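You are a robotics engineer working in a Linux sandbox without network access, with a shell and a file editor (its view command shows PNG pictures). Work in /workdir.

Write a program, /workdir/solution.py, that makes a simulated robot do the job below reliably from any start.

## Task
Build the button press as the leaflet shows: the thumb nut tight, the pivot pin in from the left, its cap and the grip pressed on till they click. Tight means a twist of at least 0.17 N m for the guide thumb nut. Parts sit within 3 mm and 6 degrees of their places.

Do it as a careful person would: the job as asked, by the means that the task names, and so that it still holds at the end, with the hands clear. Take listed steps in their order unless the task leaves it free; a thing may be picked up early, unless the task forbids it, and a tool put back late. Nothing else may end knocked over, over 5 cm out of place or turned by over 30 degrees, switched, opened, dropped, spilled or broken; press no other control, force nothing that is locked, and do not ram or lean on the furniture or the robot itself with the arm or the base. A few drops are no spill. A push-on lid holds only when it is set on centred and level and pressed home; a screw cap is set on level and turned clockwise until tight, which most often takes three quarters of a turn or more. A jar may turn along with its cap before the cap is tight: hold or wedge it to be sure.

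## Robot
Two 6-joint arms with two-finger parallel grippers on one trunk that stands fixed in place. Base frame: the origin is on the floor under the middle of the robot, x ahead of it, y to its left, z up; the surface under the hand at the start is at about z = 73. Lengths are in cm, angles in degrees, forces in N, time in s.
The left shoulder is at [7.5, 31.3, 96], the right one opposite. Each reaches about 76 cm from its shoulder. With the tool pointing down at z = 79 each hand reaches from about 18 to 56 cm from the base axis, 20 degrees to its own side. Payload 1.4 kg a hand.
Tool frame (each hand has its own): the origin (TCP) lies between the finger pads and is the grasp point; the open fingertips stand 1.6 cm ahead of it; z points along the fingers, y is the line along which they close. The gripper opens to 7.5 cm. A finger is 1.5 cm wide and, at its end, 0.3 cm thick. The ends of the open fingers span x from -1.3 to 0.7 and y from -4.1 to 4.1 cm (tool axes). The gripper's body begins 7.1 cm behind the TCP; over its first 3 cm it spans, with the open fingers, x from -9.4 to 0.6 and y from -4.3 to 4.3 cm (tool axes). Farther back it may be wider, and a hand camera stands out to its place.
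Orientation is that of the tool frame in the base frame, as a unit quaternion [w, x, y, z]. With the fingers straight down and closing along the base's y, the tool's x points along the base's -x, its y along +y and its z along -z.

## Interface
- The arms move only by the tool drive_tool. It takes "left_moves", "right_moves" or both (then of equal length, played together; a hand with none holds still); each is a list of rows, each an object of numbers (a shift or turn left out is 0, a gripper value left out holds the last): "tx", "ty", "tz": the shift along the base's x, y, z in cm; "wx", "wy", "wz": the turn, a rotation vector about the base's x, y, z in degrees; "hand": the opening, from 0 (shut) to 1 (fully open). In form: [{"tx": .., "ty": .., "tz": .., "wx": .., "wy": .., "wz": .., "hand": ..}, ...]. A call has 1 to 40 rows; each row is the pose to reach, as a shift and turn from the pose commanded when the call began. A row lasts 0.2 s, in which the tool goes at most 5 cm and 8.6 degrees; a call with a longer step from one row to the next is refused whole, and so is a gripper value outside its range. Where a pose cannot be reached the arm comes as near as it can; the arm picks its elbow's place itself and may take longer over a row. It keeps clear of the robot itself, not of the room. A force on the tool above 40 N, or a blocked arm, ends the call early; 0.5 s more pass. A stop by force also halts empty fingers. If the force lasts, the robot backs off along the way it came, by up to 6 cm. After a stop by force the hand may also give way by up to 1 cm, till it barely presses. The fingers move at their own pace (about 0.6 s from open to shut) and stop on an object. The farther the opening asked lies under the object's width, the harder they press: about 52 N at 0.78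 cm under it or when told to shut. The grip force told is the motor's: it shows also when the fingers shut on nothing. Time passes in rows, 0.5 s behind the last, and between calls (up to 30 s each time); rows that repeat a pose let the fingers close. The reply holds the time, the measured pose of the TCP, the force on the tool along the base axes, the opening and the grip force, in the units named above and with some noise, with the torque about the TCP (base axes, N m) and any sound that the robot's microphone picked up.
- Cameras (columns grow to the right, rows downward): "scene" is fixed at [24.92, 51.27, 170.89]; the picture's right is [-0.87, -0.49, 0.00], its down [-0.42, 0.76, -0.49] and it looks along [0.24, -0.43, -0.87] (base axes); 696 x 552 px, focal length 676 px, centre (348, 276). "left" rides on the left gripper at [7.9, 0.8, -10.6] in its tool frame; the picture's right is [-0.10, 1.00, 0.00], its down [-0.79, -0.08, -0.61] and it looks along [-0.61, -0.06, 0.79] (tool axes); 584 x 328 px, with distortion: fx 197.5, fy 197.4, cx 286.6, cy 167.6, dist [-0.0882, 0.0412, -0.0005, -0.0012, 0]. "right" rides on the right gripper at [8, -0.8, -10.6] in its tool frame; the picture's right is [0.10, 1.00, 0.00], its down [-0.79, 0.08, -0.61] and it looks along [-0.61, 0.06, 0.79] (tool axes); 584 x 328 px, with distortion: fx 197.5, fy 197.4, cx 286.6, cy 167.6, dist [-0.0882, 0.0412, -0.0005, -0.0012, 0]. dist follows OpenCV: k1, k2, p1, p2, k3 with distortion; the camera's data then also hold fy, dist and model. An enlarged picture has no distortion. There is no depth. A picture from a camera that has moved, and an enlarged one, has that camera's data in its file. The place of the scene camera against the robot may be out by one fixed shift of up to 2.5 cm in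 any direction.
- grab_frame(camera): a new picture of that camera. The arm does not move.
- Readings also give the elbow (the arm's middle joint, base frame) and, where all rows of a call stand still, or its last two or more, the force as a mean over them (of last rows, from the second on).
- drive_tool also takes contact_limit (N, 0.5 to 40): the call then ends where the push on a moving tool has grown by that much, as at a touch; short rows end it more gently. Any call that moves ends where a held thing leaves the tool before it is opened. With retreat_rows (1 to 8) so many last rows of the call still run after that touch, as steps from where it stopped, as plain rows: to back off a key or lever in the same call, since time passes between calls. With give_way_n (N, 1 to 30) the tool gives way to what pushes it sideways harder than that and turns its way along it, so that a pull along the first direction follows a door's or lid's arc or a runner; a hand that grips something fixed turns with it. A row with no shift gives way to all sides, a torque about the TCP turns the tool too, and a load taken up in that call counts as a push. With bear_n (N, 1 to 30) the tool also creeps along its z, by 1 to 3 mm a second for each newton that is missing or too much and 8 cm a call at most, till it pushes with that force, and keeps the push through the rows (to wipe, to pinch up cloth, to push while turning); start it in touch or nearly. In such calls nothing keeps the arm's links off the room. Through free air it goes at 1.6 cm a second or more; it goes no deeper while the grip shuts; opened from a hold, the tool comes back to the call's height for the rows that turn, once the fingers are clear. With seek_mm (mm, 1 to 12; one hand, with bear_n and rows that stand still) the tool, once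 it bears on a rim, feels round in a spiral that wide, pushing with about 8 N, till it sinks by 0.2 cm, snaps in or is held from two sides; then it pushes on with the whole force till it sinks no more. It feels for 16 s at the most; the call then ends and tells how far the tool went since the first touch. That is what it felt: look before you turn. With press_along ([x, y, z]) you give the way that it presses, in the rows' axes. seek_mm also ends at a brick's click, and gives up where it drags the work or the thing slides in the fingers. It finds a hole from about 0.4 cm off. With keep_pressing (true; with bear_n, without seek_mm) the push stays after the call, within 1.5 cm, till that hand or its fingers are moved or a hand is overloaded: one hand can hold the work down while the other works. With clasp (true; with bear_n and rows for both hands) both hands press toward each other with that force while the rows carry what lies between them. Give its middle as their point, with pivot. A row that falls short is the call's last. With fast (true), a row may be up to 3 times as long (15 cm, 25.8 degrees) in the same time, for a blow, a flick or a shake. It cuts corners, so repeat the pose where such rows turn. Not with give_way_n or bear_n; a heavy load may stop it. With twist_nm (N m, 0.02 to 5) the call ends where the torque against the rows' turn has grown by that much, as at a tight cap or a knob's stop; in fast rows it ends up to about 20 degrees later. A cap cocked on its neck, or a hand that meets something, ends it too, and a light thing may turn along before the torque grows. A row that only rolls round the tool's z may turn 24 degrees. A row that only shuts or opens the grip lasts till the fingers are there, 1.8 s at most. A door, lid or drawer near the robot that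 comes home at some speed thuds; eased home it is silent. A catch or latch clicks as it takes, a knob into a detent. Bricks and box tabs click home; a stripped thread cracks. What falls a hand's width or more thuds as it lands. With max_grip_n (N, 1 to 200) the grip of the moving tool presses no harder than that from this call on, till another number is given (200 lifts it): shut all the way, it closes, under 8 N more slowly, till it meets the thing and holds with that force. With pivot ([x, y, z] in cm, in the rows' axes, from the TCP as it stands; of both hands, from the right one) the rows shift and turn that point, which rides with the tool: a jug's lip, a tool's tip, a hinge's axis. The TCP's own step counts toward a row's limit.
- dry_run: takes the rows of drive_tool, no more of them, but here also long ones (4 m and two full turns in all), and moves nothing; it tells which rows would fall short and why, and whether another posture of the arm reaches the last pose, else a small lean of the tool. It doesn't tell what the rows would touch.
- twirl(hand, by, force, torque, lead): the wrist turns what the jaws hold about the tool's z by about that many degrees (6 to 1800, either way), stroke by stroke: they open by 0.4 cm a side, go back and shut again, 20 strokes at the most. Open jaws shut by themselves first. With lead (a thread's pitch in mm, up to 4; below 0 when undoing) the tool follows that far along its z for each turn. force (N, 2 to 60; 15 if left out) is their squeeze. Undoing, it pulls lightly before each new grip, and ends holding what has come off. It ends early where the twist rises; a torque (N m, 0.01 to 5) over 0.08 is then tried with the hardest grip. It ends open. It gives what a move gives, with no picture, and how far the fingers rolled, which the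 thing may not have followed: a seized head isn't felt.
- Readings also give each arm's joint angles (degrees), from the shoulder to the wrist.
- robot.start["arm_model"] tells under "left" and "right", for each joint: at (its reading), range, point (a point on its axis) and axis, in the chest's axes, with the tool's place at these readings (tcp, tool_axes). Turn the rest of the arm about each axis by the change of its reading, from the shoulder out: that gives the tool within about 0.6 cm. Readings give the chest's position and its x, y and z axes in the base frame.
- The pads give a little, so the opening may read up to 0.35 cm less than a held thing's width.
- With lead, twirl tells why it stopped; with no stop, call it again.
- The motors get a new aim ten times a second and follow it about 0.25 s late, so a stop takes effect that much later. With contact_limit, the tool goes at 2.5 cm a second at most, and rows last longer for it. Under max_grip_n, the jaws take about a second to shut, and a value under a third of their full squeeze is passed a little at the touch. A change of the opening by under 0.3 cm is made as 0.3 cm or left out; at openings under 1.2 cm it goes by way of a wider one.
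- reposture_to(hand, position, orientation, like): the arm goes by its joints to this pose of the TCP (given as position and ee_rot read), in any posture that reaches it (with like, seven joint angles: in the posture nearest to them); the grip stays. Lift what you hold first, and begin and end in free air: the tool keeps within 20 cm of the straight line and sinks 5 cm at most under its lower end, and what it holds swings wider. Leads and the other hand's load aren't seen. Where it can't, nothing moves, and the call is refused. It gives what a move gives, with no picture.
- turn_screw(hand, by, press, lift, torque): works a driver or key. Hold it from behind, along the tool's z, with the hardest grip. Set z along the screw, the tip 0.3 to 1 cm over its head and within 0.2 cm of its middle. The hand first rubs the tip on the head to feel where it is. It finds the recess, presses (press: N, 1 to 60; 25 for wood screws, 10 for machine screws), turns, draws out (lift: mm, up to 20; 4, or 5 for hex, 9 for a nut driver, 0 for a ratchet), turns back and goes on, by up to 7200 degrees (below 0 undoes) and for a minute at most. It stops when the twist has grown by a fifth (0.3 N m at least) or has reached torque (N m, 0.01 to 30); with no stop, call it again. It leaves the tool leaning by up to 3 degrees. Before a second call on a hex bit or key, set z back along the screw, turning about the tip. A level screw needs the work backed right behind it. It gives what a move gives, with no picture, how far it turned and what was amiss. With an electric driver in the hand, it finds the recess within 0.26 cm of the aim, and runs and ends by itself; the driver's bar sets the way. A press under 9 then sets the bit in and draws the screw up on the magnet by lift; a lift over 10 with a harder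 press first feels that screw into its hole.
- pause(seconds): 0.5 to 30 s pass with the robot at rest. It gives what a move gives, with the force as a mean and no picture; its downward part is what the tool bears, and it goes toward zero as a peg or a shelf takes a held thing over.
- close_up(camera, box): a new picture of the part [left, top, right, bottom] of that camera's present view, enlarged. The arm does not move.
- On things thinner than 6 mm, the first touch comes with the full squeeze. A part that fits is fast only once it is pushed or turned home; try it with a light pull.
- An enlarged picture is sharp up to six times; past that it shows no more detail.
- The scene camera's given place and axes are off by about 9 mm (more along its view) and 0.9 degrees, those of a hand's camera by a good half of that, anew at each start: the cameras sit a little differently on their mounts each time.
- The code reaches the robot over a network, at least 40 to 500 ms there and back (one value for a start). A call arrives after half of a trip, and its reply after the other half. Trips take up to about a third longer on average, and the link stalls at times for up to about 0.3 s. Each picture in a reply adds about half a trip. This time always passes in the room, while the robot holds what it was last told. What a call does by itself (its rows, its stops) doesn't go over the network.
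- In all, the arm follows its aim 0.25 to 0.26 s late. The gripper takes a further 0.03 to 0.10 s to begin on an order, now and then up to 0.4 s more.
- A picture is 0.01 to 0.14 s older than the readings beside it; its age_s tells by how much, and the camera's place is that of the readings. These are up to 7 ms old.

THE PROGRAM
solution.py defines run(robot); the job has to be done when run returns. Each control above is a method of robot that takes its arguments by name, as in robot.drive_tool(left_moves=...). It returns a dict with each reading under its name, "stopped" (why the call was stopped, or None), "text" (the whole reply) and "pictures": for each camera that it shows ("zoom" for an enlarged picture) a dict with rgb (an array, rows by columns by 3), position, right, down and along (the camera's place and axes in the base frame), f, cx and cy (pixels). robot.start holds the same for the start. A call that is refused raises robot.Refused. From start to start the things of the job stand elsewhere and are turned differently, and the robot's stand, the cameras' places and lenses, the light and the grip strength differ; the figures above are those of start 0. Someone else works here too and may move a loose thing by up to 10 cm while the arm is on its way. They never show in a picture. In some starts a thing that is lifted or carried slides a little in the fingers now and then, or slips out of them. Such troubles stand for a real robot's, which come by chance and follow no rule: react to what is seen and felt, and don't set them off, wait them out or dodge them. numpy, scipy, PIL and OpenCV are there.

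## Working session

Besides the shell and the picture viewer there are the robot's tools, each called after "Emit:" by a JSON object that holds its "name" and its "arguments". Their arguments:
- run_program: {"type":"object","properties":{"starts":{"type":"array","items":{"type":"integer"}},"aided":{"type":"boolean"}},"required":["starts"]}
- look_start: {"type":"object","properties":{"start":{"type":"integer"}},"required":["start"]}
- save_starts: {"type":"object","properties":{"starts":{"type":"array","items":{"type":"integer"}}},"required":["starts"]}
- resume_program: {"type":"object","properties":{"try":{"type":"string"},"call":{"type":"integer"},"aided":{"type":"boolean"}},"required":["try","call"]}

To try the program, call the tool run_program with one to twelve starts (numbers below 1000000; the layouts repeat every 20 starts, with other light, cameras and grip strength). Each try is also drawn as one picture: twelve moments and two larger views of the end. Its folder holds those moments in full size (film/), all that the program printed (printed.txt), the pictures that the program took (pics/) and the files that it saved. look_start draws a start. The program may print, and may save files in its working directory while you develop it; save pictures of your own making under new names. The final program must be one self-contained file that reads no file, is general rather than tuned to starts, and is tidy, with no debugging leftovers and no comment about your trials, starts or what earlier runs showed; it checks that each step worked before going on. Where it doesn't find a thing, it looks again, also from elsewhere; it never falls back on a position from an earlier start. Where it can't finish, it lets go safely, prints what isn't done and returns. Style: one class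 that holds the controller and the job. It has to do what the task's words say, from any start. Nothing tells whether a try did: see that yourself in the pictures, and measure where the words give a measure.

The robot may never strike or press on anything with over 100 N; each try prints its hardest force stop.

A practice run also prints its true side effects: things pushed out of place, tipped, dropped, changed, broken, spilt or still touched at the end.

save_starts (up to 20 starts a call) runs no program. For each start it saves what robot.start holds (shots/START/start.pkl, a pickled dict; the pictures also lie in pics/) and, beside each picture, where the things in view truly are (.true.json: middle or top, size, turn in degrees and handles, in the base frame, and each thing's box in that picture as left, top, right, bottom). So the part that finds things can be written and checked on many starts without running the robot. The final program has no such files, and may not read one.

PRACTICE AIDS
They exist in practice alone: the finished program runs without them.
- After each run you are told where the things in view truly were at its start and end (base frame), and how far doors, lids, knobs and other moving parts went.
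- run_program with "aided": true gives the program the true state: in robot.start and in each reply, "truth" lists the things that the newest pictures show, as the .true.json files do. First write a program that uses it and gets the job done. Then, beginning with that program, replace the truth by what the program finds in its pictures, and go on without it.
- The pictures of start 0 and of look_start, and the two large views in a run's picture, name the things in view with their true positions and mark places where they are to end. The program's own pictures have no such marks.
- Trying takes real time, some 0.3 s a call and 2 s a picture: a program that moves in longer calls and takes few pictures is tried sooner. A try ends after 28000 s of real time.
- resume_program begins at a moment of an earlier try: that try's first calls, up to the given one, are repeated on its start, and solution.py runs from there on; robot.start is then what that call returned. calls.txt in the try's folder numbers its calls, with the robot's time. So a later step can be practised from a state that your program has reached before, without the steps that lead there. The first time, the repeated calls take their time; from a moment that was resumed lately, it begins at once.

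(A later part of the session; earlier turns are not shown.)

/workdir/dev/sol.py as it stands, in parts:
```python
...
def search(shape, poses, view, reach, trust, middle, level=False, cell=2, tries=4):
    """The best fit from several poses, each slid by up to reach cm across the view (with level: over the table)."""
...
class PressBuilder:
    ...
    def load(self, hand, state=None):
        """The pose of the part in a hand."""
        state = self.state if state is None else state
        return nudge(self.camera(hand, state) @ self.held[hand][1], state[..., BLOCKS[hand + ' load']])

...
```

View /tmp/a.png

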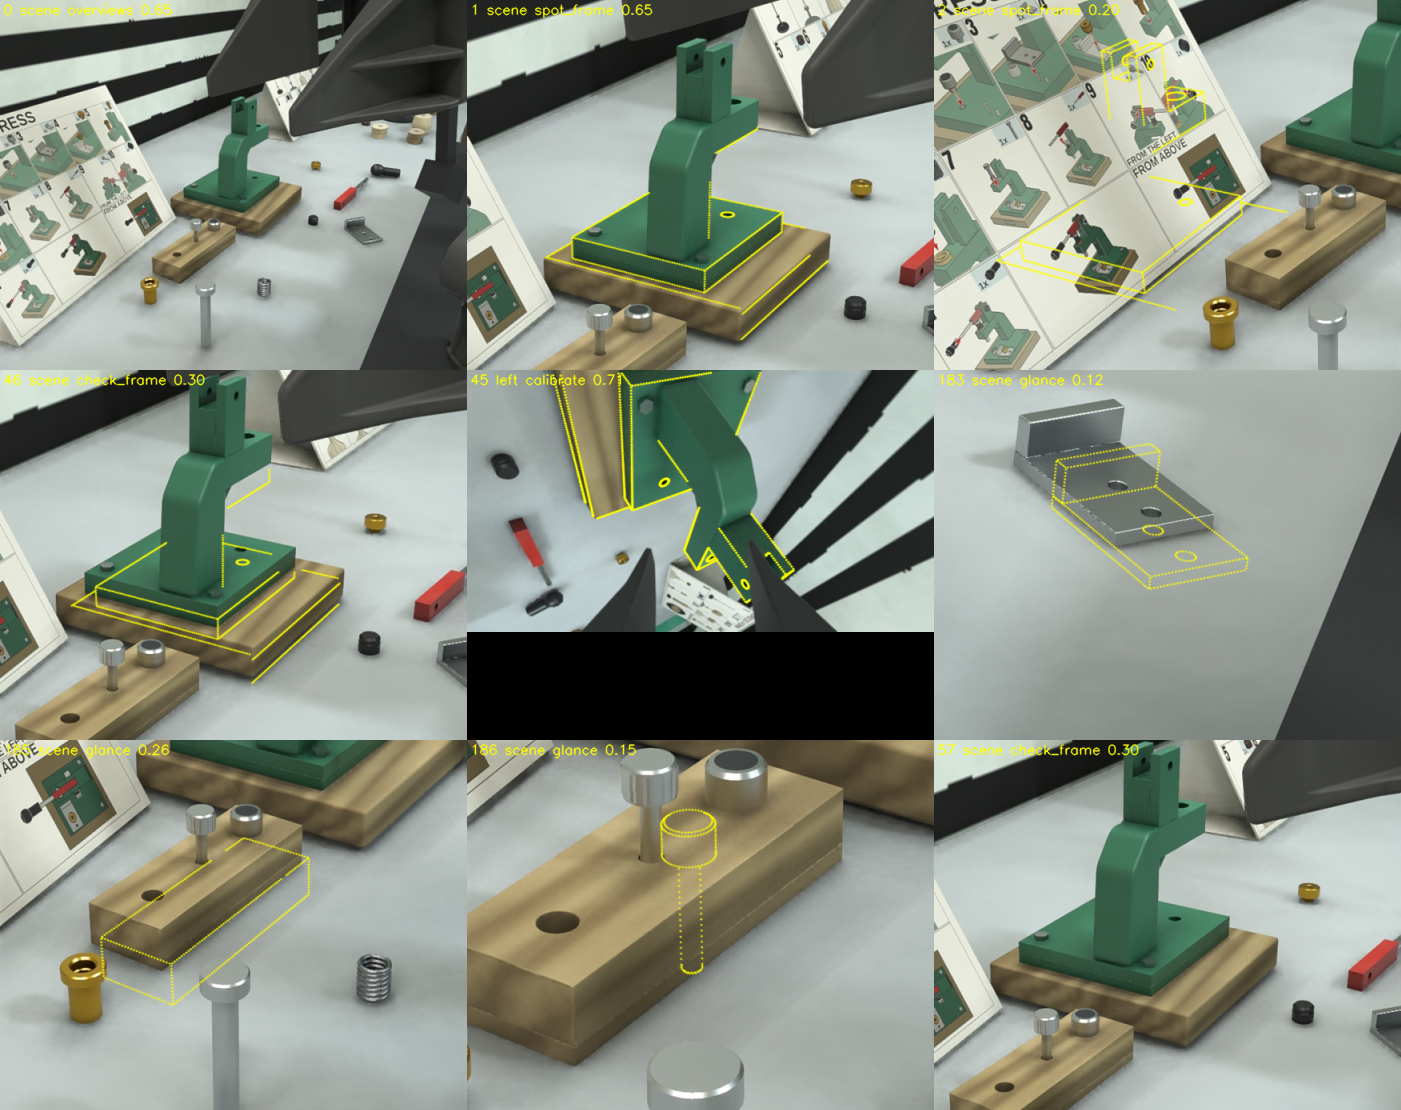

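```bash
cd /workdir; cat src/d_core.py
```

```text
# ---------------------------------------------------------------- the controller and the job

# What the pictures teach, in blocks of six numbers: each arm's joint offsets, backlash, passing play,
# camera mount and the place of its load, then the places of the scene camera, the frame and the part in focus.
BLOCKS = {name: slice(6 * i, 6 * i + 6) for i, name in enumerate(
    [f'{hand} {kind}' for hand in SIDE for kind in ('joints', 'backlash', 'play', 'mount', 'load')]
    + ['scene', 'frame', 'focus'])}
PLAY = .13
ARM_DOUBT = [1, 1, 1, 2.5, 2.5, 3] + [.1] * 6 + [PLAY] * 6 + [.4, .4, .4, .5, .5, .5] + [0] * 6
FIRST_DOUBT = np.array(ARM_DOUBT * 2 + [1.5, 1.5, 2, 1, 1, 1] + [5, 5, .2, .1, .1, 10] + [0] * 6)
LOOSE = trust_of(1.5, 1.5, 1.5, 4, 4, 4)
FOLDED = np.array([55., -53, 133, 20, 0, 0])  # the left arm, out of the way
USUAL_LAG = np.array([[-.45, -.9, -.5, -.6, -.55, -.3], [.45, .7, .6, .5, .55, .3]])  # degrees, turning down and up


class PressBuilder:
    def __init__(self, robot):
        self.robot = robot
        self.state, self.spread = 0 * FIRST_DOUBT, np.diag(FIRST_DOUBT ** 2)
        self.read, self.gap, self.grip, self.heard = {}, {}, {}, ''
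        self.flank = {hand: np.zeros(6) for hand in SIDE}
        self.note(robot.start)
        self.aim = {hand: forward(hand, q) for hand, q in self.read.items()}
        self.lag = {hand: USUAL_LAG.copy() for hand in SIDE}
        self.lens = robot.start['pictures']
        self.mounts = {hand: inverse(self.aim[hand]) @ self.told_camera(self.lens[hand]) for hand in SIDE}
        self.white = {name: np.median(lens['rgb'], (0, 1)) for name, lens in self.lens.items()}
        self.frame_anchor, self.front = None, 0.
        self.loose, self.last_seen = {}, {}
        self.seated, self.tried, self.fast, self.faint = {}, set(), set(), set()
        self.held, self.focus = {}, None
        self.fixtures, self.unsure, self.refuted = [], [], []
        self.failed = {hand: [] for hand in SIDE}
        self.random = np.random.default_rng(0)

    # ------------------------------------------------------------ readings and estimates

    def note(self, reply):
        """Takes in the readings of a reply."""
        self.heard += ''.join(line for line in reply.get('text', '').splitlines() if line.startswith('heard'))
        for hand in SIDE:
            if hand + '_position' in reply:
                R = Rotation.from_quat(np.roll(reply[hand + '_ee_rot'], -1)).as_matrix()
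                self.note_pose(hand, pose(R, reply[hand + '_position']))
                self.gap[hand], self.grip[hand] = reply[hand + '_finger_gap'], reply[hand + '_gripper_force']
        return reply

    def note_pose(self, hand, T):
        q = joints_for(hand, T)[0]
        kept = np.exp(-np.maximum(np.abs(q - self.read.get(hand, q)) - .08, 0) / 3)
        play = BLOCKS[hand + ' play']
        self.state[play] *= kept
        self.spread[play] *= kept[:, None]
        self.spread[:, play] *= kept
        self.spread[play, play] += np.diag(PLAY ** 2 * (1 - kept ** 2))
        self.read[hand] = q

    @staticmethod
    def told_camera(picture):
        axes = np.array([picture['right'], picture['down'], picture['along']]).T
        return pose(Rotation.from_matrix(axes).as_matrix(), picture['position'])

    def note_flanks(self, hand):
        """Works out on which side of its backlash each joint's torque holds it."""
        q = self.read[hand]
        lead = joints_for(hand, self.aim[hand])[0] - q - self.lag[hand].mean(0)
        torque = STIFFNESS * np.radians(lead + give(hand, q, (-3.8, 0, -10), 7.5 * Z)) + [0, 5, 4, 0, 0, 0]
        self.flank[hand] = np.tanh(torque / .25)

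    def offsets(self, hand):
        return self.state[BLOCKS[hand + ' joints']]

    def joints(self, hand, state=None):
        """The true joint angles."""
        state = self.state if state is None else state
        offsets, backlash, play = (state[..., BLOCKS[f'{hand} {kind}']] for kind in ('joints', 'backlash', 'play'))
        return self.read[hand] + offsets + play - (.2 + backlash) * self.flank[hand]

    def lead(self, hand):
        """By how much each joint's aim leads it."""
        return joints_for(hand, self.aim[hand])[0] + self.offsets(hand) - self.joints(hand)

    def tool(self, hand):
        return forward(hand, self.joints(hand))

    def mount(self, hand, state=None):
        return nudge(self.mounts[hand], (self.state if state is None else state)[..., BLOCKS[hand + ' mount']])

    def camera(self, name, state=None):
        state = self.state if state is None else state
        if name == 'scene':
            return nudge(self.told_camera(self.lens[name]), state[..., BLOCKS[name]])
        return forward(name, self.joints(name, state)) @ self.mount(name, state)

    def frame(self, state=None):
        return nudge(self.frame_anchor, (self.state if state is None else state)[..., BLOCKS['frame']])

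    def level(self):
        """The table's height."""
        return TABLE if self.frame_anchor is None else self.frame()[2, 3]

    def unsettle_frame(self, cm, degrees, guess=None):
        """Allows for the frame having slid or turned on the table."""
        block = BLOCKS['frame']
        if guess is not None:
            slid = between(self.frame(), guess)
            self.frame_anchor = self.frame() @ pose(turn(2, slid[5]), [slid[0], slid[1], 0])
            self.state[block] = 0
        self.spread[block, block] += np.diag([cm, cm, 0, 0, 0, degrees]) ** 2

    def work(self, state=None):
        """The frame's pose, shifted as far as the part in focus is off its seat."""
        state = self.state if state is None else state
        seat = PARTS[self.focus].seat if self.focus else np.eye(4)
        return nudge(self.frame(state) @ seat, state[..., BLOCKS['focus']]) @ inverse(seat)

    def focus_on(self, name):
        """Has the pictures correct the place of that seated part from now on, or of none."""
        self.focus, block = name, BLOCKS['focus']
        self.state[block] = self.spread[block] = self.spread[:, block] = 0
        if name:
            self.state[block] = between(PARTS[name].seat, self.seated[name])
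            self.unsettle_focus(1)

    def focus_kind(self):
        return 'pinned lever' if self.focus == 'lever' and 'pin' in self.fast else self.focus

    def unsettle_focus(self, share):
        if self.focus:
            self.spread[BLOCKS['focus'], BLOCKS['focus']] += np.diag(np.multiply(DRIFT[self.focus_kind()], share) ** 2)

    def learn(self, predict, seen, information, floor):
        """Kalman update from a pose seen by a camera; a pose that is too surprising is refused."""
        noise = np.linalg.inv(information + .01 * LOOSE) + floor
        state, steps = self.state.copy(), .01 * np.r_[np.zeros((1, len(self.state))), np.eye(len(self.state))]
        for _ in range(3):
            errors = between(seen, predict(state + steps))
            J = (errors[1:] - errors[0]).T / .01
            surprise = J @ (state - self.state) - errors[0]
            weight = np.linalg.inv(J @ self.spread @ J.T + noise)
            gain = self.spread @ J.T @ weight
            state = self.state + gain @ surprise
        if surprise @ weight @ surprise > 45:
            return False
        rest = np.eye(len(state)) - gain @ J
        self.state, self.spread = state, rest @ self.spread @ rest.T + gain @ noise @ gain.T
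        return True

    def learn_part(self, view, match, place, name):
        """Kalman update from the match of a small part; place tells its pose for a state."""
        measured = inverse(view['camera']) @ match.pose
        sight = inverse(measured)[:3, 3]
        floor = np.diag(np.r_[VAGUE.get(name, [.02] * 3), .3, .3, .3]) ** 2
        floor[:3, :3] += np.outer(sight, sight) * .013 ** 2
        floor[3:, 3:] += np.eye(3) - np.outer(unit(sight), unit(sight))
        return self.learn(lambda state: inverse(self.camera(view['name'], state)) @ place(state), measured,
                          match.information, floor)

    def load(self, hand, state=None):
        """The pose of the part in a hand."""
        state = self.state if state is None else state
        return nudge(self.camera(hand, state) @ self.held[hand][1], state[..., BLOCKS[hand + ' load']])

    def in_hand(self, hand):
        """The held part's pose in tool axes."""
        return inverse(self.tool(hand)) @ self.load(hand)

    def slip(self, hand, cm, degrees):
        """Covariance of a slip of the held part between the fingers."""
        pinch, lever = np.array(PARTS[self.held[hand][0]].hold) + .7 * Z, np.eye(6)
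        lever[:3, 3:] = np.radians(np.cross(pinch, np.eye(3))).T
        J = lever @ np.kron(np.eye(2), self.in_hand(hand)[:3, :3].T) * [cm, .25 * cm, cm, .35 * degrees, degrees, .35 * degrees]
        return J @ J.T

    def unsettle_load(self, hand, cm, degrees):
        block = BLOCKS[hand + ' load']
        self.spread[block, block] += self.slip(hand, cm, degrees)

    def note_load(self, hand, name, T):
        """Starts the estimate of a part that the fingers have closed on at T."""
        block, P = BLOCKS[hand + ' load'], inverse(self.tool(hand)) @ T
        self.held[hand] = name, inverse(self.mount(hand)) @ shift(-apply(P, PARTS[name].hold + .55 * Z) * Y) @ P
        self.state[block] = self.spread[block] = self.spread[:, block] = 0
        self.unsettle_load(hand, .2, 1.5)

    def place_of(self, name):
        """Where a part is now."""
        for hand, (held, _) in self.held.items():
            if held == name:
                return self.load(hand)
        return self.frame() @ self.seated[name] if name in self.seated else self.loose[name]

    # ------------------------------------------------------------ pictures

    def look(self, name, point=None, radius=0.):
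        """A view of that camera, enlarged so that it shows about radius cm around the point."""
        lens = self.lens[name]
        size = np.array(lens['rgb'].shape[1::-1])
        middle = half = size / 2
        if point is not None:
            seen = apply(inverse(self.camera(name)), point)
            seen[2] = max(seen[2], 3.)
            ray = seen[:2] / seen[2]
            k1, k2 = lens.get('dist', (0, 0))[:2]
            squared = min(ray @ ray, 2.)
            half = size / 2 * np.clip(2 * lens['f'] * radius / seen[2] / size[1], 1 / 6, 1)
            middle = [lens['cx'], lens['cy']] + lens['f'] * ray * (1 + k1 * squared + k2 * squared ** 2)
            middle = np.clip(middle, half, size - half)
        box = [int(round(edge)) for edge in np.r_[middle - half, middle + half]]
        picture = self.note(self.robot.close_up(camera=name, box=box))['pictures']['zoom']
        if name in SIDE:
            self.note_pose(name, self.told_camera(picture) @ inverse(self.mounts[name]))
        view = dict(make_view(picture, self.camera(name)), name=name)
        if point is None:
            table = WORK_AREA[in_view(view, WORK_AREA)]
            table = table[~hidden(table, view['camera'][:3, 3], self.cover(name)['solids'], 1.)]
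            if len(table) > 100:
                self.white[name] = np.median(view['rgb'][tuple(project(view, table).astype(int).T[::-1])], 0)
        return dict(view, white=self.white[name])

    def cover(self, camera, without=()):
        """What may hide things from a camera."""
        hands = [] if 'arms' in without else SIDE
        shapes = [moved(self.tool(hand), finger_shape(self.gap[hand])) for hand in hands]
        shapes += [shadow_of(self.arm_boxes(hand, shy=0)[1:]) for hand in hands if hand != camera]
        known = [*self.seated, *self.loose, *(name for name, _ in self.held.values())]
        shapes += [moved(self.place_of(name), PARTS[name].shape) for name in known if name not in without]
        if 'frame' not in without and self.frame_anchor is not None:
            shapes.append(moved(self.frame(), FRAME_SHAPE))
        return join(*shapes)

    def covered(self, view, *without):
        return dict(view, camera=self.camera(view['name']), cover=self.cover(view['name'], without))

    def see_frame(self, view, reach=0., guess=None):
        """Corrects the estimates from the frame's edges in a view; reach is how far off they, or a guess, may be.

        Only a wide view, searched 2 cm or more, is believed when it says that the frame has moved."""
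        name, T, view = view['name'], self.frame() if guess is None else guess, self.covered(view, 'frame')
        matches = [fit(FRAME_SHAPE, T, view, LOOSE, (7, 4, 2, 1)),
                   search(FRAME_SHAPE, [T], view, 1.2, trust_of(.5, .5, .5, .7, .7, .7), (0, 3, 14), cell=3, tries=2)]
        if reach or max(match.score for match in matches) < .4:
            eye = view['camera']
            rolled = [eye @ pose(turn(2, a), 2.3 * step * Z) @ inverse(eye) @ T
                      for a in (0, -2.5, 2.5, -5, 5) for step in np.arange(-(reach // 2), reach // 2 + 1)]
            matches.append(search(FRAME_SHAPE, rolled, view, max(reach, 1.2), LOOSE, (0, 3, 14), cell=3, tries=5))
        match = max(matches, key=lambda match: match.score - .006 * np.linalg.norm(between(T, match.pose)[3:]))
        if match.score < .36 or match.count < 60:
            return False
        measured = inverse(view['camera']) @ match.pose
        for _ in range(2):
            if self.learn(lambda state: inverse(self.camera(name, state)) @ self.frame(state), measured,
                          match.information, np.diag([.01, .01, .01, .03, .03, .03]) ** 2):
                return True
            if match.score < .45 or reach < 2:
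                break
            self.unsettle_frame(.7, 3)
        return False

    def look_at_frame(self, hand, point, radius, reach=0.):
        """Sees the frame around a point with a hand's camera, in a wider view if need be."""
        return self.see_frame(self.look(hand, point, radius), reach) or self.see_frame(self.look(hand, point, 20), 2.)

    def see_focus(self, camera, point, radius, reach=.5):
        """Corrects the place of the part in focus; tells whether it is there, or None if the camera can't see its place."""
        name = self.focus
        part, view = PARTS[name], self.covered(self.look(camera, point, radius), name)
        guesses = self.work() @ part.seat @ pose(turn(2, [0, -1.5, 1.5, -3, 3] if name == 'lever' else [0]))
        if len(outline(part.shape, guesses[0], view)) < 40:
            return None
        match = search(part.shape, guesses, view, reach, trust_of(*DRIFT[name]), part.hold, tries=4 + len(guesses))
        seen = match.score > .36 and match.count > 25 and self.learn_part(
            view, match, lambda state: self.work(state) @ part.seat, self.focus_kind())
        self.seated[name] = nudge(part.seat, self.state[BLOCKS['focus']])
        return seen

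    def see_fingers(self, hand):
        """Corrects the hand camera's mount from a view of the fingers."""
        view = self.look(hand, apply(self.tool(hand), (0, 0, -.5)), 3.6)
        guesses = [shift(view['camera'][:3, 2] * depth) @ self.tool(hand) for depth in (0, -.6, .6)]
< truncated lines 281-426 >
... reached = advance(way[-1], via)
                if reached is not via and np.abs(reached - way[-1]).max() < 2:
                    break
                tree.append(way + [reached])
                ways.append(tree[-1])
                via = reached
            if len(ways) == 2 and ways[0][-1] is ways[1][-1]:
                out, back = ways[::(-1) ** attempt]
                way = straightened(out + back[-2::-1])
                way = [q for a, b in zip(way, way[1:]) for q in np.linspace(a, b, 4)[:3]] + [goal]
                way, margin = straightened(straightened(way[::-1])[::-1]), 3.
                return eased(way) if len(way) > 2 else way
        raise Trouble(f'no free way for the {hand} hand')

    def best_route(self, hand, *task):
        """A route; for a load, the best of a few."""
        routes = [self.route(hand, *task)]
        for _ in range(3 * (hand in self.held and len(routes[0]) > 2)):
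            with suppress(Trouble):
                routes.append(self.route(hand, *task))
        return min(routes, key=lambda corners: self.toil(hand, corners))

    # ------------------------------------------------------------ motion

    def drive(self, aims, gaps=None, **options):
        """Plays aims (for each hand, poses as the motors read them) and gaps as rows; tells whether all were played."""
        count = len(next(iter(aims.values())))
        paths, sources = {hand: [] for hand in aims}, []
        for i in range(count):
            steps = {hand: (paths[hand][-1] if i else self.aim[hand], aims[hand][i]) for hand in aims}
            sizes = np.array([np.linalg.norm(between(*step).reshape(2, 3), axis=1) for step in steps.values()])
            sources += [i] * (1 + int((sizes / [4.8, 8.3]).max()))
            for hand, step in steps.items():
                paths[hand] += list(blend(*step, sources.count(i)))
        for first in range(0, len(sources), 40):
            moves, chunk = {}, slice(first, first + 40)
            for hand, path in paths.items():
                rows, origin = np.array(path[chunk]), self.aim[hand]
                values = np.c_[rows[:, :3, 3] - origin[:3, 3], rotvec(rows[:, :3, :3] @ origin[:3, :3].T)]
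                if gaps and hand in gaps:
                    values = np.c_[values, np.clip(np.broadcast_to(gaps[hand], count)[sources[chunk]] / FULL_GAP, 0, 1)]
                moves[hand + '_moves'] = [dict(zip(('tx', 'ty', 'tz', 'wx', 'wy', 'wz', 'hand'), row)) for row in values.tolist()]
            try:
                reply = self.note(self.robot.drive_tool(**moves, **options))
            except self.robot.Refused as refusal:
                raise Trouble(f'a move was refused: {refusal}') from refusal
            short = reply['stopped'] or 'out of reach' in reply['text']
            for hand, path in paths.items():
                self.aim[hand] = path[chunk][-1]
                if short:
                    self.aim_here(hand, reply)
                self.note_flanks(hand)
            if 'blocked (' in str(short):
                raise Trouble('an arm has met something')
            if short:
                return False
        return True

    def aim_here(self, hand, reply):
        """Makes the pose that a reply tells of the commanded one, which is not known after a stop."""
        self.aim[hand] = forward(hand, self.read[hand])
        try:
            self.note(self.robot.reposture_to(hand=hand, position=reply[hand + '_position'], orientation=reply[hand + '_ee_rot'],
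                                              like=reply[hand + '_joint angles']))
        except self.robot.Refused:
            self.aim[hand] = forward(hand, self.read[hand] + self.lag[hand].mean(0))

    def burden(self, hand, q):
        """By how much the joints' aims must lead to bear the held part."""
        if hand not in self.held:
            return np.zeros(6)
        name = self.held[hand][0]
        return give(hand, q, apply(self.in_hand(hand), balance_of(name)), WEIGHT[name] * Z)

    def aims_for(self, hand, qs):
        """Joint aims that lead the joints through qs by as much as their friction and their load hold them back."""
        at = self.joints(hand) - self.offsets(hand)
        aim = at + self.lag[hand].mean(0)
        aims, ways = [], np.zeros(6)
        for q in qs - self.offsets(hand):
            going = np.abs(q - at) > .06
            ways = np.where(going, np.sign(q - at), ways)
            at = np.where(going, q, at)
            aim = np.where(going, at + np.where(ways > 0, self.lag[hand][1], self.lag[hand][0]), aim)
            aims.append(np.clip(aim + self.burden(hand, at), LOWEST, HIGHEST))
        return np.array(aims), ways

    def follow(self, hand, qs, gap=None, free=True, **options):
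        """Goes through joint angles, a row each; in free air it learns how far the joints lag."""
        before = self.joints(hand)
        aims, ways = self.aims_for(hand, qs)
        done = self.drive({hand: forward(hand, aims)}, None if gap is None else {hand: gap}, **options)
        if done and free:
            lag, lead = self.lag[hand], self.lead(hand) - self.burden(hand, self.joints(hand))
            for j in np.flatnonzero(ways):
                edge = int(ways[j] > 0)
                stuck = abs(self.joints(hand)[j] - before[j]) < .12 and len(qs) < 3
                change = np.clip(lead[j] - lag[edge, j], -.6, .6)
                lag[:, j] += change * np.where(np.arange(2) == edge, .5, 0 if stuck else .2)
                lag[1 - edge, j] = lag[edge, j] - ways[j] * np.clip(lag[1, j] - lag[0, j], .3, 3)
            np.clip(lag, -2.5, 2.5, lag)
        return done

    def paced(self, hand, corners, speed, boxes=()):
        """Rows along a way through joint angles, starting and ending gently, and slower near the boxes."""
        dense = np.vstack([np.linspace(a, b, 30) for a, b in zip(corners, corners[1:])])
        T = forward(hand, dense)
        steps = between(T[:-1], T[1:]).reshape(-1, 2, 3)
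        speed = speed * np.clip(self.room(hand, dense[1:], self.gap[hand], boxes, True)[1] / 5, .45, 1)
        length = np.r_[0, np.cumsum((np.linalg.norm(steps, axis=2) / [4.4, 7.6]).max(1) / speed + 1e-9)]
        count = int(np.ceil(length[-1] + 1.2))
        pace = np.minimum(np.minimum(np.arange(count) + 1, count - np.arange(count)) * .4, 1)
        marks = np.cumsum(pace) / pace.sum() * length[-1]
        return np.array([np.interp(marks, length, column) for column in dense.T]).T

    def travel(self, hand, goal, gap=None, without=()):
        """Goes to a posture around all obstacles, and sets the fingers' gap on the way."""
        boxes = self.obstacles(hand, without)
        self.lag[hand] = np.clip(self.lag[hand], USUAL_LAG - .5, USUAL_LAG + .5)
        for _ in range(3):
            out = self.way_out(hand, self.joints(hand), self.gap[hand], boxes)
            into = self.way_out(hand, goal, self.gap[hand] if gap is None else gap, boxes)[::-1]
            corners = self.best_route(hand, out[-1], into[0], max(self.gap[hand], gap or 0), boxes)
            first = self.paced(hand, out, .4) if len(out) > 1 else out[:0]
            rest = self.paced(hand, corners, .45 if hand in self.held else 1., boxes)
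            rest = np.r_[rest, self.paced(hand, into, .3)] if len(into) > 1 else rest
            if gap is None or not len(first):
                done = self.follow(hand, np.r_[first, rest], gap)
            else:
                done = self.follow(hand, first) and self.follow(hand, rest, gap)
            if done:
                return
            self.check_load(hand)
        raise Trouble(f'the {hand} hand was stopped on its way')

    def check_load(self, hand):
        if hand in self.held:
            name = self.held[hand][0]
            if self.gap[hand] < max(width_of(name, inverse(self.in_hand(hand))) - .7, .2):
                self.forget(name)
                raise Lost(f'the {name} slipped out of the {hand} hand')

    def slide(self, hand, T, step=.8, gap=None, free=True, **options):
        """Moves the tool straight to a pose."""
        here = self.tool(hand)
        size = np.linalg.norm(between(here, T).reshape(2, 3), axis=1) / [step, 4 * step]
        return self.follow(hand, joints_for(hand, blend(here, T, 1 + int(size.max())))[0], gap, free, **options)

    def correct(self, hand, T, point, axis, within):
        """One small step that takes a point of the tool to where the pose T has it; False if it is there already.

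        Joints stick below a fifth of a degree, so only those with more to do are moved."""
        weight = np.diag([1 / within] * 3 + [1 / .9] * 3)
        if axis is not None:
            weight[:3, :3] -= .6 * np.outer(axis, axis) / within
        q, here = self.joints(hand), self.tool(hand)
        error = weight @ np.r_[apply(T, point) - apply(here, point), rotvec(T[:3, :3] @ here[:3, :3].T)]
        J, choices = weight @ jacobian(hand, q, point), []
        for pattern in range(1, 64):
            used = (pattern >> np.arange(6)) & 1 > 0
            step = np.zeros(6)
            step[used] = np.linalg.lstsq(J[:, used], error, rcond=1e-3)[0]
            if np.abs(step[used]).min() > .17:
                choices.append((np.sum((error - J @ step) ** 2) + .13 ** 2 * np.sum(J[:, used] ** 2), step))
        if not choices or np.linalg.norm(error.reshape(2, 3), axis=1).max() < 1:
            return False
        self.follow(hand, q[None] + min(choices, key=lambda choice: choice[0])[1])
        return True

    def settle(self, hand, T, point=(0, 0, 0), axis=None, within=.06, tries=4):
        """Corrects the tool till a point of it is where the pose T has it; along axis it may be further off."""
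        for _ in range(tries):
            if not self.correct(hand, T, point, axis, within):
                break

    def push(self, hand, T, point, forces, torque=(0, 0, 0), **options):
        """Aims at the tool poses T while a point of the tool pushes with the forces, a row each."""
        return self.drive({hand: self.pushing(hand, T, point, forces, torque)}, **options)

    def pushing(self, hand, T, point, forces, torque=(0, 0, 0)):
        qs = np.broadcast_to(joints_for(hand, T)[0], (len(forces), 6))
        leads = [give(hand, q, point, *load) for q, *load in zip(qs, forces, np.broadcast_to(torque, (len(qs), 3)))]
        return forward(hand, np.clip(self.aims_for(hand, qs)[0] + leads, LOWEST, HIGHEST))

    def trace(self, hand, T, P, keys):
        """Moves the pose P, which rides with the tool, by keys of: rows, shift and turn from T, and force, in the axes of T."""
        keys = np.array([np.r_[0, between(T, self.tool(hand) @ P), 0, 0, 0], *keys], float)
        marks = np.cumsum(keys[:, 0])
        rows = np.array([np.interp(np.arange(1, marks[-1] + 1), marks, column) for column in keys.T[1:]]).T
        self.push(hand, nudge(T, rows[:, :6]) @ inverse(P), P[:3, 3], rows[:, 6:] @ T[:3, :3].T)

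    def set_gap(self, hand, gap, **options):
        self.drive({hand: self.aim[hand][None]}, {hand: gap}, **options)

    def gripping(self, hand):
        return self.gap[hand] > .5 and self.grip[hand] > 5

    def park(self, hand):
        """Folds an arm away to its side, and the other one first if that is in its way."""
        other, folded = OTHER[hand], {arm: FOLDED * [side, 1, 1, 1, 1, 1] for arm, side in SIDE.items()}
        blocked = self.room(hand, folded[hand], self.gap[hand], self.arm_boxes(other))[1] < 2 and not self.gripping(other)
        for arm in [other] * int(blocked) + [hand]:
            if np.abs(self.joints(arm) - folded[arm]).max() > 8:
                self.travel(arm, folded[arm])

    def park_both(self):
        """Folds both arms away, as far as they get."""
        for hand in [*SIDE] * 2:
            with suppress(Trouble):
                self.park(hand)

    # ------------------------------------------------------------ viewpoints

    def viewpoints(self, hand, point, distances, count=400, without=()):
        """Postures in free air from which the hand's camera looks at a point."""
        draw = self.random.uniform
        R = tool_axes(heading(point - arm_base(hand)) + draw(-70, 70, count), draw(-5, 75, count), draw(-90, 90, count))
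        eye = (pose(R) @ self.mount(hand))[:, :3]
        sight = unit(eye[..., 2] - .25 * eye[..., 1])
        q, spare = self.reach(hand, pose(R, point - sight * draw(*distances, (count, 1)) - eye[..., 3]))
        q = q[spare > 5]
        return q[self.room(hand, q, self.gap[hand], self.obstacles(hand, without) + self.unknown(), True)[1] > 3]

    def calibrate(self, hand, count=5):
        """Learns an arm's errors from views of its fingers and of the frame."""
        centre = apply(self.frame(), (0, 4, 13))
        choices = self.viewpoints(hand, centre, (23, 32), 900)
        choices = choices[forward(hand, choices)[:, 2, 3] > TABLE + 19]
        taken, good, mounted = [], 0, False
        while good < count:
            if len(taken) > good + 3 or not len(choices):
                raise Trouble(f'the {hand} camera does not see the frame')
            near = np.abs(choices - self.joints(hand)).max(1)
            novel = np.min([np.linalg.norm((choices - q) * [2, 1, 1, 1, 1.3, .8], axis=1) for q in taken], 0) if taken else 0
            taken.append(choices[np.argmax(novel - .5 * near)])
            self.travel(hand, taken[-1], 5.)
            mounted = mounted or self.see_fingers(hand)
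            good += self.see_frame(self.look(hand, centre, 13), 5. if good < 2 else 0.)

    def watch(self, hand, goal, point, marks, anew):
        """Puts the free hand where its camera sees a point and some marks near it across this hand's line of sight.

        It keeps clear of this arm, also when that has gone on to the goal posture."""
        helper, arm = OTHER[hand], self.arm_boxes(hand) + self.arm_boxes(hand, goal)
        solids, line = self.cover(helper, [self.held[hand][0], self.focus])['solids'], point - self.camera(hand)[:3, 3]
        last = point - self.camera(helper)[:3, 3]

        def worth(q):
            eye = (forward(helper, q) @ self.mount(helper))[:3, 3]
            seen = 1 - hidden(marks, eye, solids).mean() - .5 * (anew and angle(point - eye, last) < 25)
            return 3 * seen + np.sin(np.radians(angle(point - eye, line))) - np.linalg.norm(point - eye) / 30

        here = apply(inverse(self.camera(helper)), point)
        if (np.abs(here[:2] / here[2] + [0, .3]).max() < .4 and here[2] > 0 and worth(self.joints(helper)) > 2.9
                and self.room(helper, self.joints(helper), self.gap[helper], arm)[1] > 3):
            return
        choices = self.viewpoints(helper, point, (16, 27), 700)
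        choices = choices[self.room(helper, choices, self.gap[helper], arm, True)[1] > 3.5][:60]
        for q in sorted(choices, key=lambda q: np.abs(q - self.joints(helper)).max() / 300 - worth(q))[:1]:
            self.travel(helper, q, 6.)
```

```bash
cd /workdir; sed -n 281,426p src/d_core.py
```

```text
        match = search(finger_edges(self.gap[hand]), guesses, view, 1.2, trust_of(.5, .5, .5, .6, .6, .6), (0, 0, 0), cell=4)
        measured, floor = inverse(view['camera']) @ match.pose, np.diag([.03, .02, .03, .15, .15, .15]) ** 2
        return match.score > .6 and self.learn(lambda state: inverse(self.mount(hand, state)), measured, match.information, floor)

    # ------------------------------------------------------------ free room

    def arm_boxes(self, hand, q=None, shy=1.):
        """Boxes around an arm; shy adds the room that the robot itself keeps around its links."""
        q = self.joints(hand) if q is None else q
        side, wide = SIDE[hand], self.gap[hand] / 2
        boxes = [box_of((-2.5, .7), (-wide - .8, wide + .8), (-1.4, 1.6)), box_of((-6, .7), (-wide - 2, wide + 2), (-4, -1.4)),
                 box_of((-9.4, .7), (-max(4.3, wide + 3.3), max(4.3, wide + 3.3)), (-10.1, -4)), post(3.4, (-21, -10), -4.4),
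                 box_of((7.3, 10.1), (.8 * side - 1.4, .8 * side + 1.4), (-13.1, -10.3)), box_of((-1, 8), (-1, 1), (-13, -11.8))]
        knots = arm_balls(hand, q)[[0, 5, 6, 11, 12, 13]]
        knots[5] += (.45 * shy - .2) * (knots[5] - knots[4])
        radii = np.array([4.5, 6, 5.3, 3.6, 3.6]) + shy * np.array([1.5, 1.5, 1.5, .9, .9])
        return boxes_at(forward(hand, q), boxes) + [bar(*link) for link in zip(knots, knots[1:], radii)]

    def obstacles(self, hand, without=()):
        """Boxes around all that this hand must not touch."""
        boxes = [box_of((0, 120), (-120, 120), (50, self.level())), *TRUNK, *self.fixtures]
        if 'frame' not in without and self.frame_anchor is not None:
            boxes += boxes_at(self.frame(), FRAME_BOXES)
        if 'arm' not in without:
            boxes += self.arm_boxes(OTHER[hand])
        for name in [*self.seated, *self.loose]:
            if name not in without:
                boxes += boxes_at(self.place_of(name), PARTS[name].boxes)
        return boxes

    def unknown(self):
        """The room that things not yet found may take."""
        return [box_of((0, 120), (-120, 120), (50, self.level() + TALLEST))] if self.missing() else []

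    def load_balls(self, hand):
        """Balls along the part that a hand holds."""
        if hand not in self.held:
            return np.zeros((0, 5))
        rows = []
        for box in boxes_at(self.in_hand(hand), PARTS[self.held[hand][0]].boxes):
            radius = box.half.min()
            spans = [np.linspace(radius - half, half - radius, 1 + int(2 * half / max(radius, 1)) * (half > radius))
                     for half in box.half]
            rows += [(*p, radius, .3) for p in apply(box.pose, np.stack(np.meshgrid(*spans), -1).reshape(-1, 3))]
        return np.array(rows)

    def room(self, hand, q, gap, boxes, loaded=False):
        """Spare room at joint angles: as a share of what is ample for close work, and in cm."""
        balls = hand_balls(hand, gap)
        camera = len(balls) - 1
        if loaded:
            balls = np.r_[balls, self.load_balls(hand)]
        links, points = arm_balls(hand, q), apply(forward(hand, q), balls[:, :3])
        spare = distance(np.concatenate([points, links[..., 3:, :]], -2), boxes) - np.r_[balls[:, 3], [LINK_RADIUS] * 11]
        share = (spare / np.r_[balls[:, 4], [1.5] * 11]).min(-1)
        to_forearm = np.linalg.norm(links[..., 6:12, :] - points[..., camera, None, :], axis=-1).min(-1) - 6
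        upper = links[..., 5:6, :] - links[..., :1, :]
        points = points - links[..., :1, :]
        points -= upper * np.clip((points * upper).sum(-1, keepdims=True) / UPPER_ARM ** 2, 0, 1)
        to_upper_arm = (np.linalg.norm(points, axis=-1) - balls[:, 3]).min(-1) - LINK_RADIUS
        to_axis = ((links[..., 12, :] - arm_base(hand)) * turn(2, q[..., 0])[..., 0]).sum(-1) - 5  # there the arm would flip
        inward = np.minimum(to_upper_arm, to_axis)
        return np.min([share, to_forearm, inward / 1.5], 0), np.min([spare.min(-1), 7 * to_forearm, inward], 0)

    def spare_angle(self, hand, q):
        q = q - self.offsets(hand)
        return np.minimum(np.minimum(q - LOWEST, HIGHEST - q).min(-1), (q[..., 2] - ELBOW_BEND - 18) / 2)

    def reach(self, hand, T):
        """Joint angles for true tool poses, and the degrees that are spare."""
        q, spare = joints_for(hand, T)
        return q, np.where(spare < -10, spare, self.spare_angle(hand, q))

    def way_out(self, hand, q, gap, boxes):
        """A short straight way from close work to free air."""
        T = forward(hand, q)
        share, cm = self.room(hand, q, gap, boxes, True)
        if cm > 2:
            return q[None]
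        back = -T[:3, 2]
        flat = unit(back * [1, 1, 0])
        ways = unit([back, Z, back + Z, flat + .3 * Z, flat, back + .6 * T[:3, 0], back - .6 * T[:3, 0], -X + .3 * Z, -X + Z])
        qs, spare = self.reach(hand, shift(ways[:, None] * np.arange(15)[:, None]) @ T)
        shares, cms = self.room(hand, qs, gap, boxes, True)
        good = np.minimum.accumulate(np.minimum(spare - min(1, spare[0, 0]), shares - min(.1, share - .2)), 1) >= 0
        worth = np.where(good, np.minimum(cms, 2.2) + np.minimum.accumulate(np.minimum(shares, 1), 1) - .03 * np.arange(15), -99)
        way, steps = np.unravel_index(worth.argmax(), worth.shape)
        return qs[way, :steps + 1]

    def toil(self, hand, corners):
        """The length of a way; with a load it counts for more the higher that is, and the nearer the table's edge."""
        tools = forward(hand, np.concatenate(np.linspace(corners[:-1], corners[1:], 7, axis=1)))
        steps = np.linalg.norm(between(tools[:-1], tools[1:]) * np.repeat([1, .4], 3), axis=1)
        x, _, z = (tools[:-1, :3, 3] + tools[1:, :3, 3]).T / 2
        return steps @ (.2 + (hand in self.held) * (z - TABLE) / np.maximum(x - TABLE_FRONT + 3, 2))

    def route(self, hand, start, goal, gap, boxes):
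        """Corners of a way through free air between two postures, found by trees that grow from both ends."""
        ends = np.array([start, goal])
        worlds = [(world, self.room(hand, ends, gap, world, True)[1]) for world in (boxes, self.unknown()) if world]
        margin, ceiling = 3., forward(hand, ends)[:, 2, 3].max() + 3

        def inland(qs):
            """How far a load is from where it could fall off the table, or far."""
            x, y, z = forward(hand, qs)[:, :3, 3].T
            return np.c_[x - TABLE_FRONT - 3, 50 - np.abs(y), ceiling - z] * (hand in self.held)

        def advance(a, b):
            """The farthest posture on the straight way from a to b up to which there is room."""
            qs = np.linspace(a, b, 3 + int(np.abs((b - a) * SWEEP).sum() / 3.5))
            for first in range(1, len(qs), 12):
                part = qs[first:first + 12]
                gain = margin ** 2 / 120 * np.abs(part[:, None] - ends).max(2) - .25
                free = np.all([self.room(hand, part, gap, world, True)[1] > np.minimum(margin, (at_ends + gain).min(1))
                               for world, at_ends in worlds], 0) & (inland(part) > np.minimum(inland(ends).min(0), 0) - 1).all(1)
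                if not free.all():
                    return qs[max(first + free.argmin() - 2, 0)]
            return b

        def straightened(way):
            for last in range(len(way) - 1, 0, -1):
                if last == 1 or advance(way[0], way[last]) is way[last]:
                    return way[:1] + straightened(way[last:])
            return way

        def eased(way):
            for _ in range(250 if hand in self.held else 50):
                i = self.random.integers(1, len(way) - 1)
                before, corner, after = way[i - 1:i + 2]
                moved_to = corner + self.random.random() ** 2 * (before + after - 2 * corner) / 2 + 4 * self.random.normal(size=6)
                better = self.toil(hand, [before, moved_to, after]) < self.toil(hand, [before, corner, after])
                if (better and self.spare_angle(hand, moved_to) > 3
                        and advance(before, moved_to) is moved_to and advance(moved_to, after) is after):
                    way[i] = moved_to
            return way

        if advance(start, goal) is goal:
            return [start, goal]
        trees = [[start]], [[goal]]
        for attempt in range(700):
            margin, width, ceiling = max(3 - attempt / 200, 1.2), min(12 + attempt / 4, 45), ceiling + .06
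            via = start + self.random.random() * (goal - start) + width * (self.random.normal(size=6) - [0, .5, 0, 0, 0, 0])
            via, ways = np.clip(via, *ROAMING), []
            for tree in trees[::(-1) ** attempt]:
                way = min(tree, key=lambda way: np.sum(((way[-1] - via) * SWEEP) ** 2))
                reached = advance(way[-1], via)
```

```bash
cd /workdir; python - <<'E'
import glob,json,re
seen={}
for f in sorted(glob.glob('runs/*/pics/000_scene.json')):
    n=int(re.search(r'start(\d+)',f).group(1))
    j=json.load(open(f)); seen[n]=j
for n in sorted(seen,key=lambda n:(n%20,n)):
    j=seen[n]; print(n%20,n,[round(x) for x in j['position']],round(j['f']),end=' | ')
E
```

```text
0 0 [25, 51, 171] 676 | 0 40 [39, -94, 180] 758 | 0 100 [47, -69, 153] 549 | 0 160 [50, -74, 150] 579 | 1 1 [22, 85, 179] 758 | 1 21 [24, 12, 182] 530 | 1 61 [33, 62, 162] 726 | 1 81 [41, 58, 166] 682 | 1 121 [44, 73, 153] 726 | 1 161 [30, 94, 179] 758 | 1 181 [25, 124, 206] 758 | 2 22 [26, 95, 181] 758 | 2 42 [28, 109, 163] 758 | 2 82 [30, 68, 159] 651 | 2 102 [-4, 67, 194] 758 | 2 142 [32, 75, 150] 644 | 2 182 [13, -19, 184] 685 | 3 3 [12, -17, 183] 619 | 3 43 [-5, -25, 213] 758 | 3 103 [19, 44, 163] 711 | 3 143 [11, -32, 181] 541 | 3 163 [0, -28, 215] 758 | 3 183 [35, 63, 156] 673 | 4 4 [18, 7, 186] 591 | 4 64 [28, -71, 160] 635 | 4 84 [24, 64, 162] 758 | 4 124 [26, -64, 166] 647 | 4 164 [28, -60, 170] 638 | 5 5 [2, -31, 209] 720 | 5 25 [15, -86, 112] 657 | 5 105 [16, -67, 155] 569 | 5 145 [-10, 110, 125] 758 | 5 185 [1, -98, 168] 758 | 6 26 [13, -80, 142] 598 | 6 66 [5, 45, 164] 562 | 6 86 [-5, -15, 213] 758 | 6 126 [19, -12, 185] 588 | 6 166 [-6, -84, 113] 738 | 6 186 [6, -88, 122] 654 | 7 27 [24, -63, 165] 601 | 7 67 [34, -7, 185] 553 | 7 87 [16, 48, 166] 684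 | 7 147 [31, -74, 157] 624 | 7 187 [34, -67, 164] 598 | 8 8 [-7, 117, 205] 758 | 8 28 [7, -41, 167] 721 | 8 48 [-13, 111, 130] 758 | 8 88 [8, 9, 214] 754 | 8 128 [0, 88, 170] 758 | 8 168 [-21, -70, 175] 758 | 9 9 [31, 60, 157] 599 | 9 69 [-4, 51, 199] 747 | 9 89 [21, 64, 150] 592 | 9 149 [-1, -16, 215] 758 | 9 189 [8, -14, 182] 691 | 10 10 [15, 113, 154] 758 | 10 30 [45, 82, 142] 619 | 10 110 [46, 81, 144] 609 | 10 210 [42, 82, 142] 633 | 11 11 [33, 73, 153] 636 | 11 71 [47, 83, 139] 622 | 11 111 [33, 76, 149] 628 | 11 151 [37, 77, 148] 627 | 11 171 [40, 70, 157] 635 | 11 211 [33, 61, 165] 641 | 12 12 [-6, 32, 165] 683 | 12 52 [40, -86, 148] 529 | 12 112 [51, -90, 142] 542 | 12 172 [39, -89, 144] 540 | 12 212 [35, -86, 147] 536 | 13 13 [-10, 87, 224] 758 | 13 33 [14, -69, 148] 621 | 13 73 [-6, -75, 116] 670 | 13 93 [-25, 91, 214] 758 | 13 133 [32, 72, 145] 562 | 13 173 [-22, 79, 224] 758 | 13 193 [3, 76, 115] 695 | 14 34 [25, 32, 172] 688 | 14 74 [14, -104, 140] 726 | 14 94 [-10, 42, 197] 758 | 14 134 [-51, 73, 204] 758 | 14 154 [4, 46, 200] 758 | 14 194 [19, -92, 158] 649 | 15 15 [16, 46, 167] 748 | 15 55 [25, -66, 163] 529 | 15 115 [31, 53, 167] 722 | 15 175 [23, 120, 122] 758 | 15 195 [23, 49, 168] 695 | 16 16 [18, -80, 140] 555 | 16 36 [0, 54, 196] 758 | 16 116 [17, -75, 150] 543 | 16 176 [11, -91, 119] 633 | 16 196 [11, 74, 122] 736 | 17 37 [34, 46, 171] 661 | 17 77 [8, -4, 183] 583 | 17 117 [46, 70, 145] 641 | 17 157 [7, 46, 164] 622 | 17 197 [16, 46, 168] 609 | 18 18 [-49, 84, 203] 758 | 18 138 [24, -99, 173] 758 | 18 198 [15, -99, 170] 758 | 19 39 [20, 45, 168] 704 | 19 79 [8, -49, 163] 758 | 19 99 [24, -13, 182] 595 | 19 139 [4, -33, 208] 758 | 19 159 [2, 36, 164] 638 | 19 199 [12, -11, 179] 560 | 
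```

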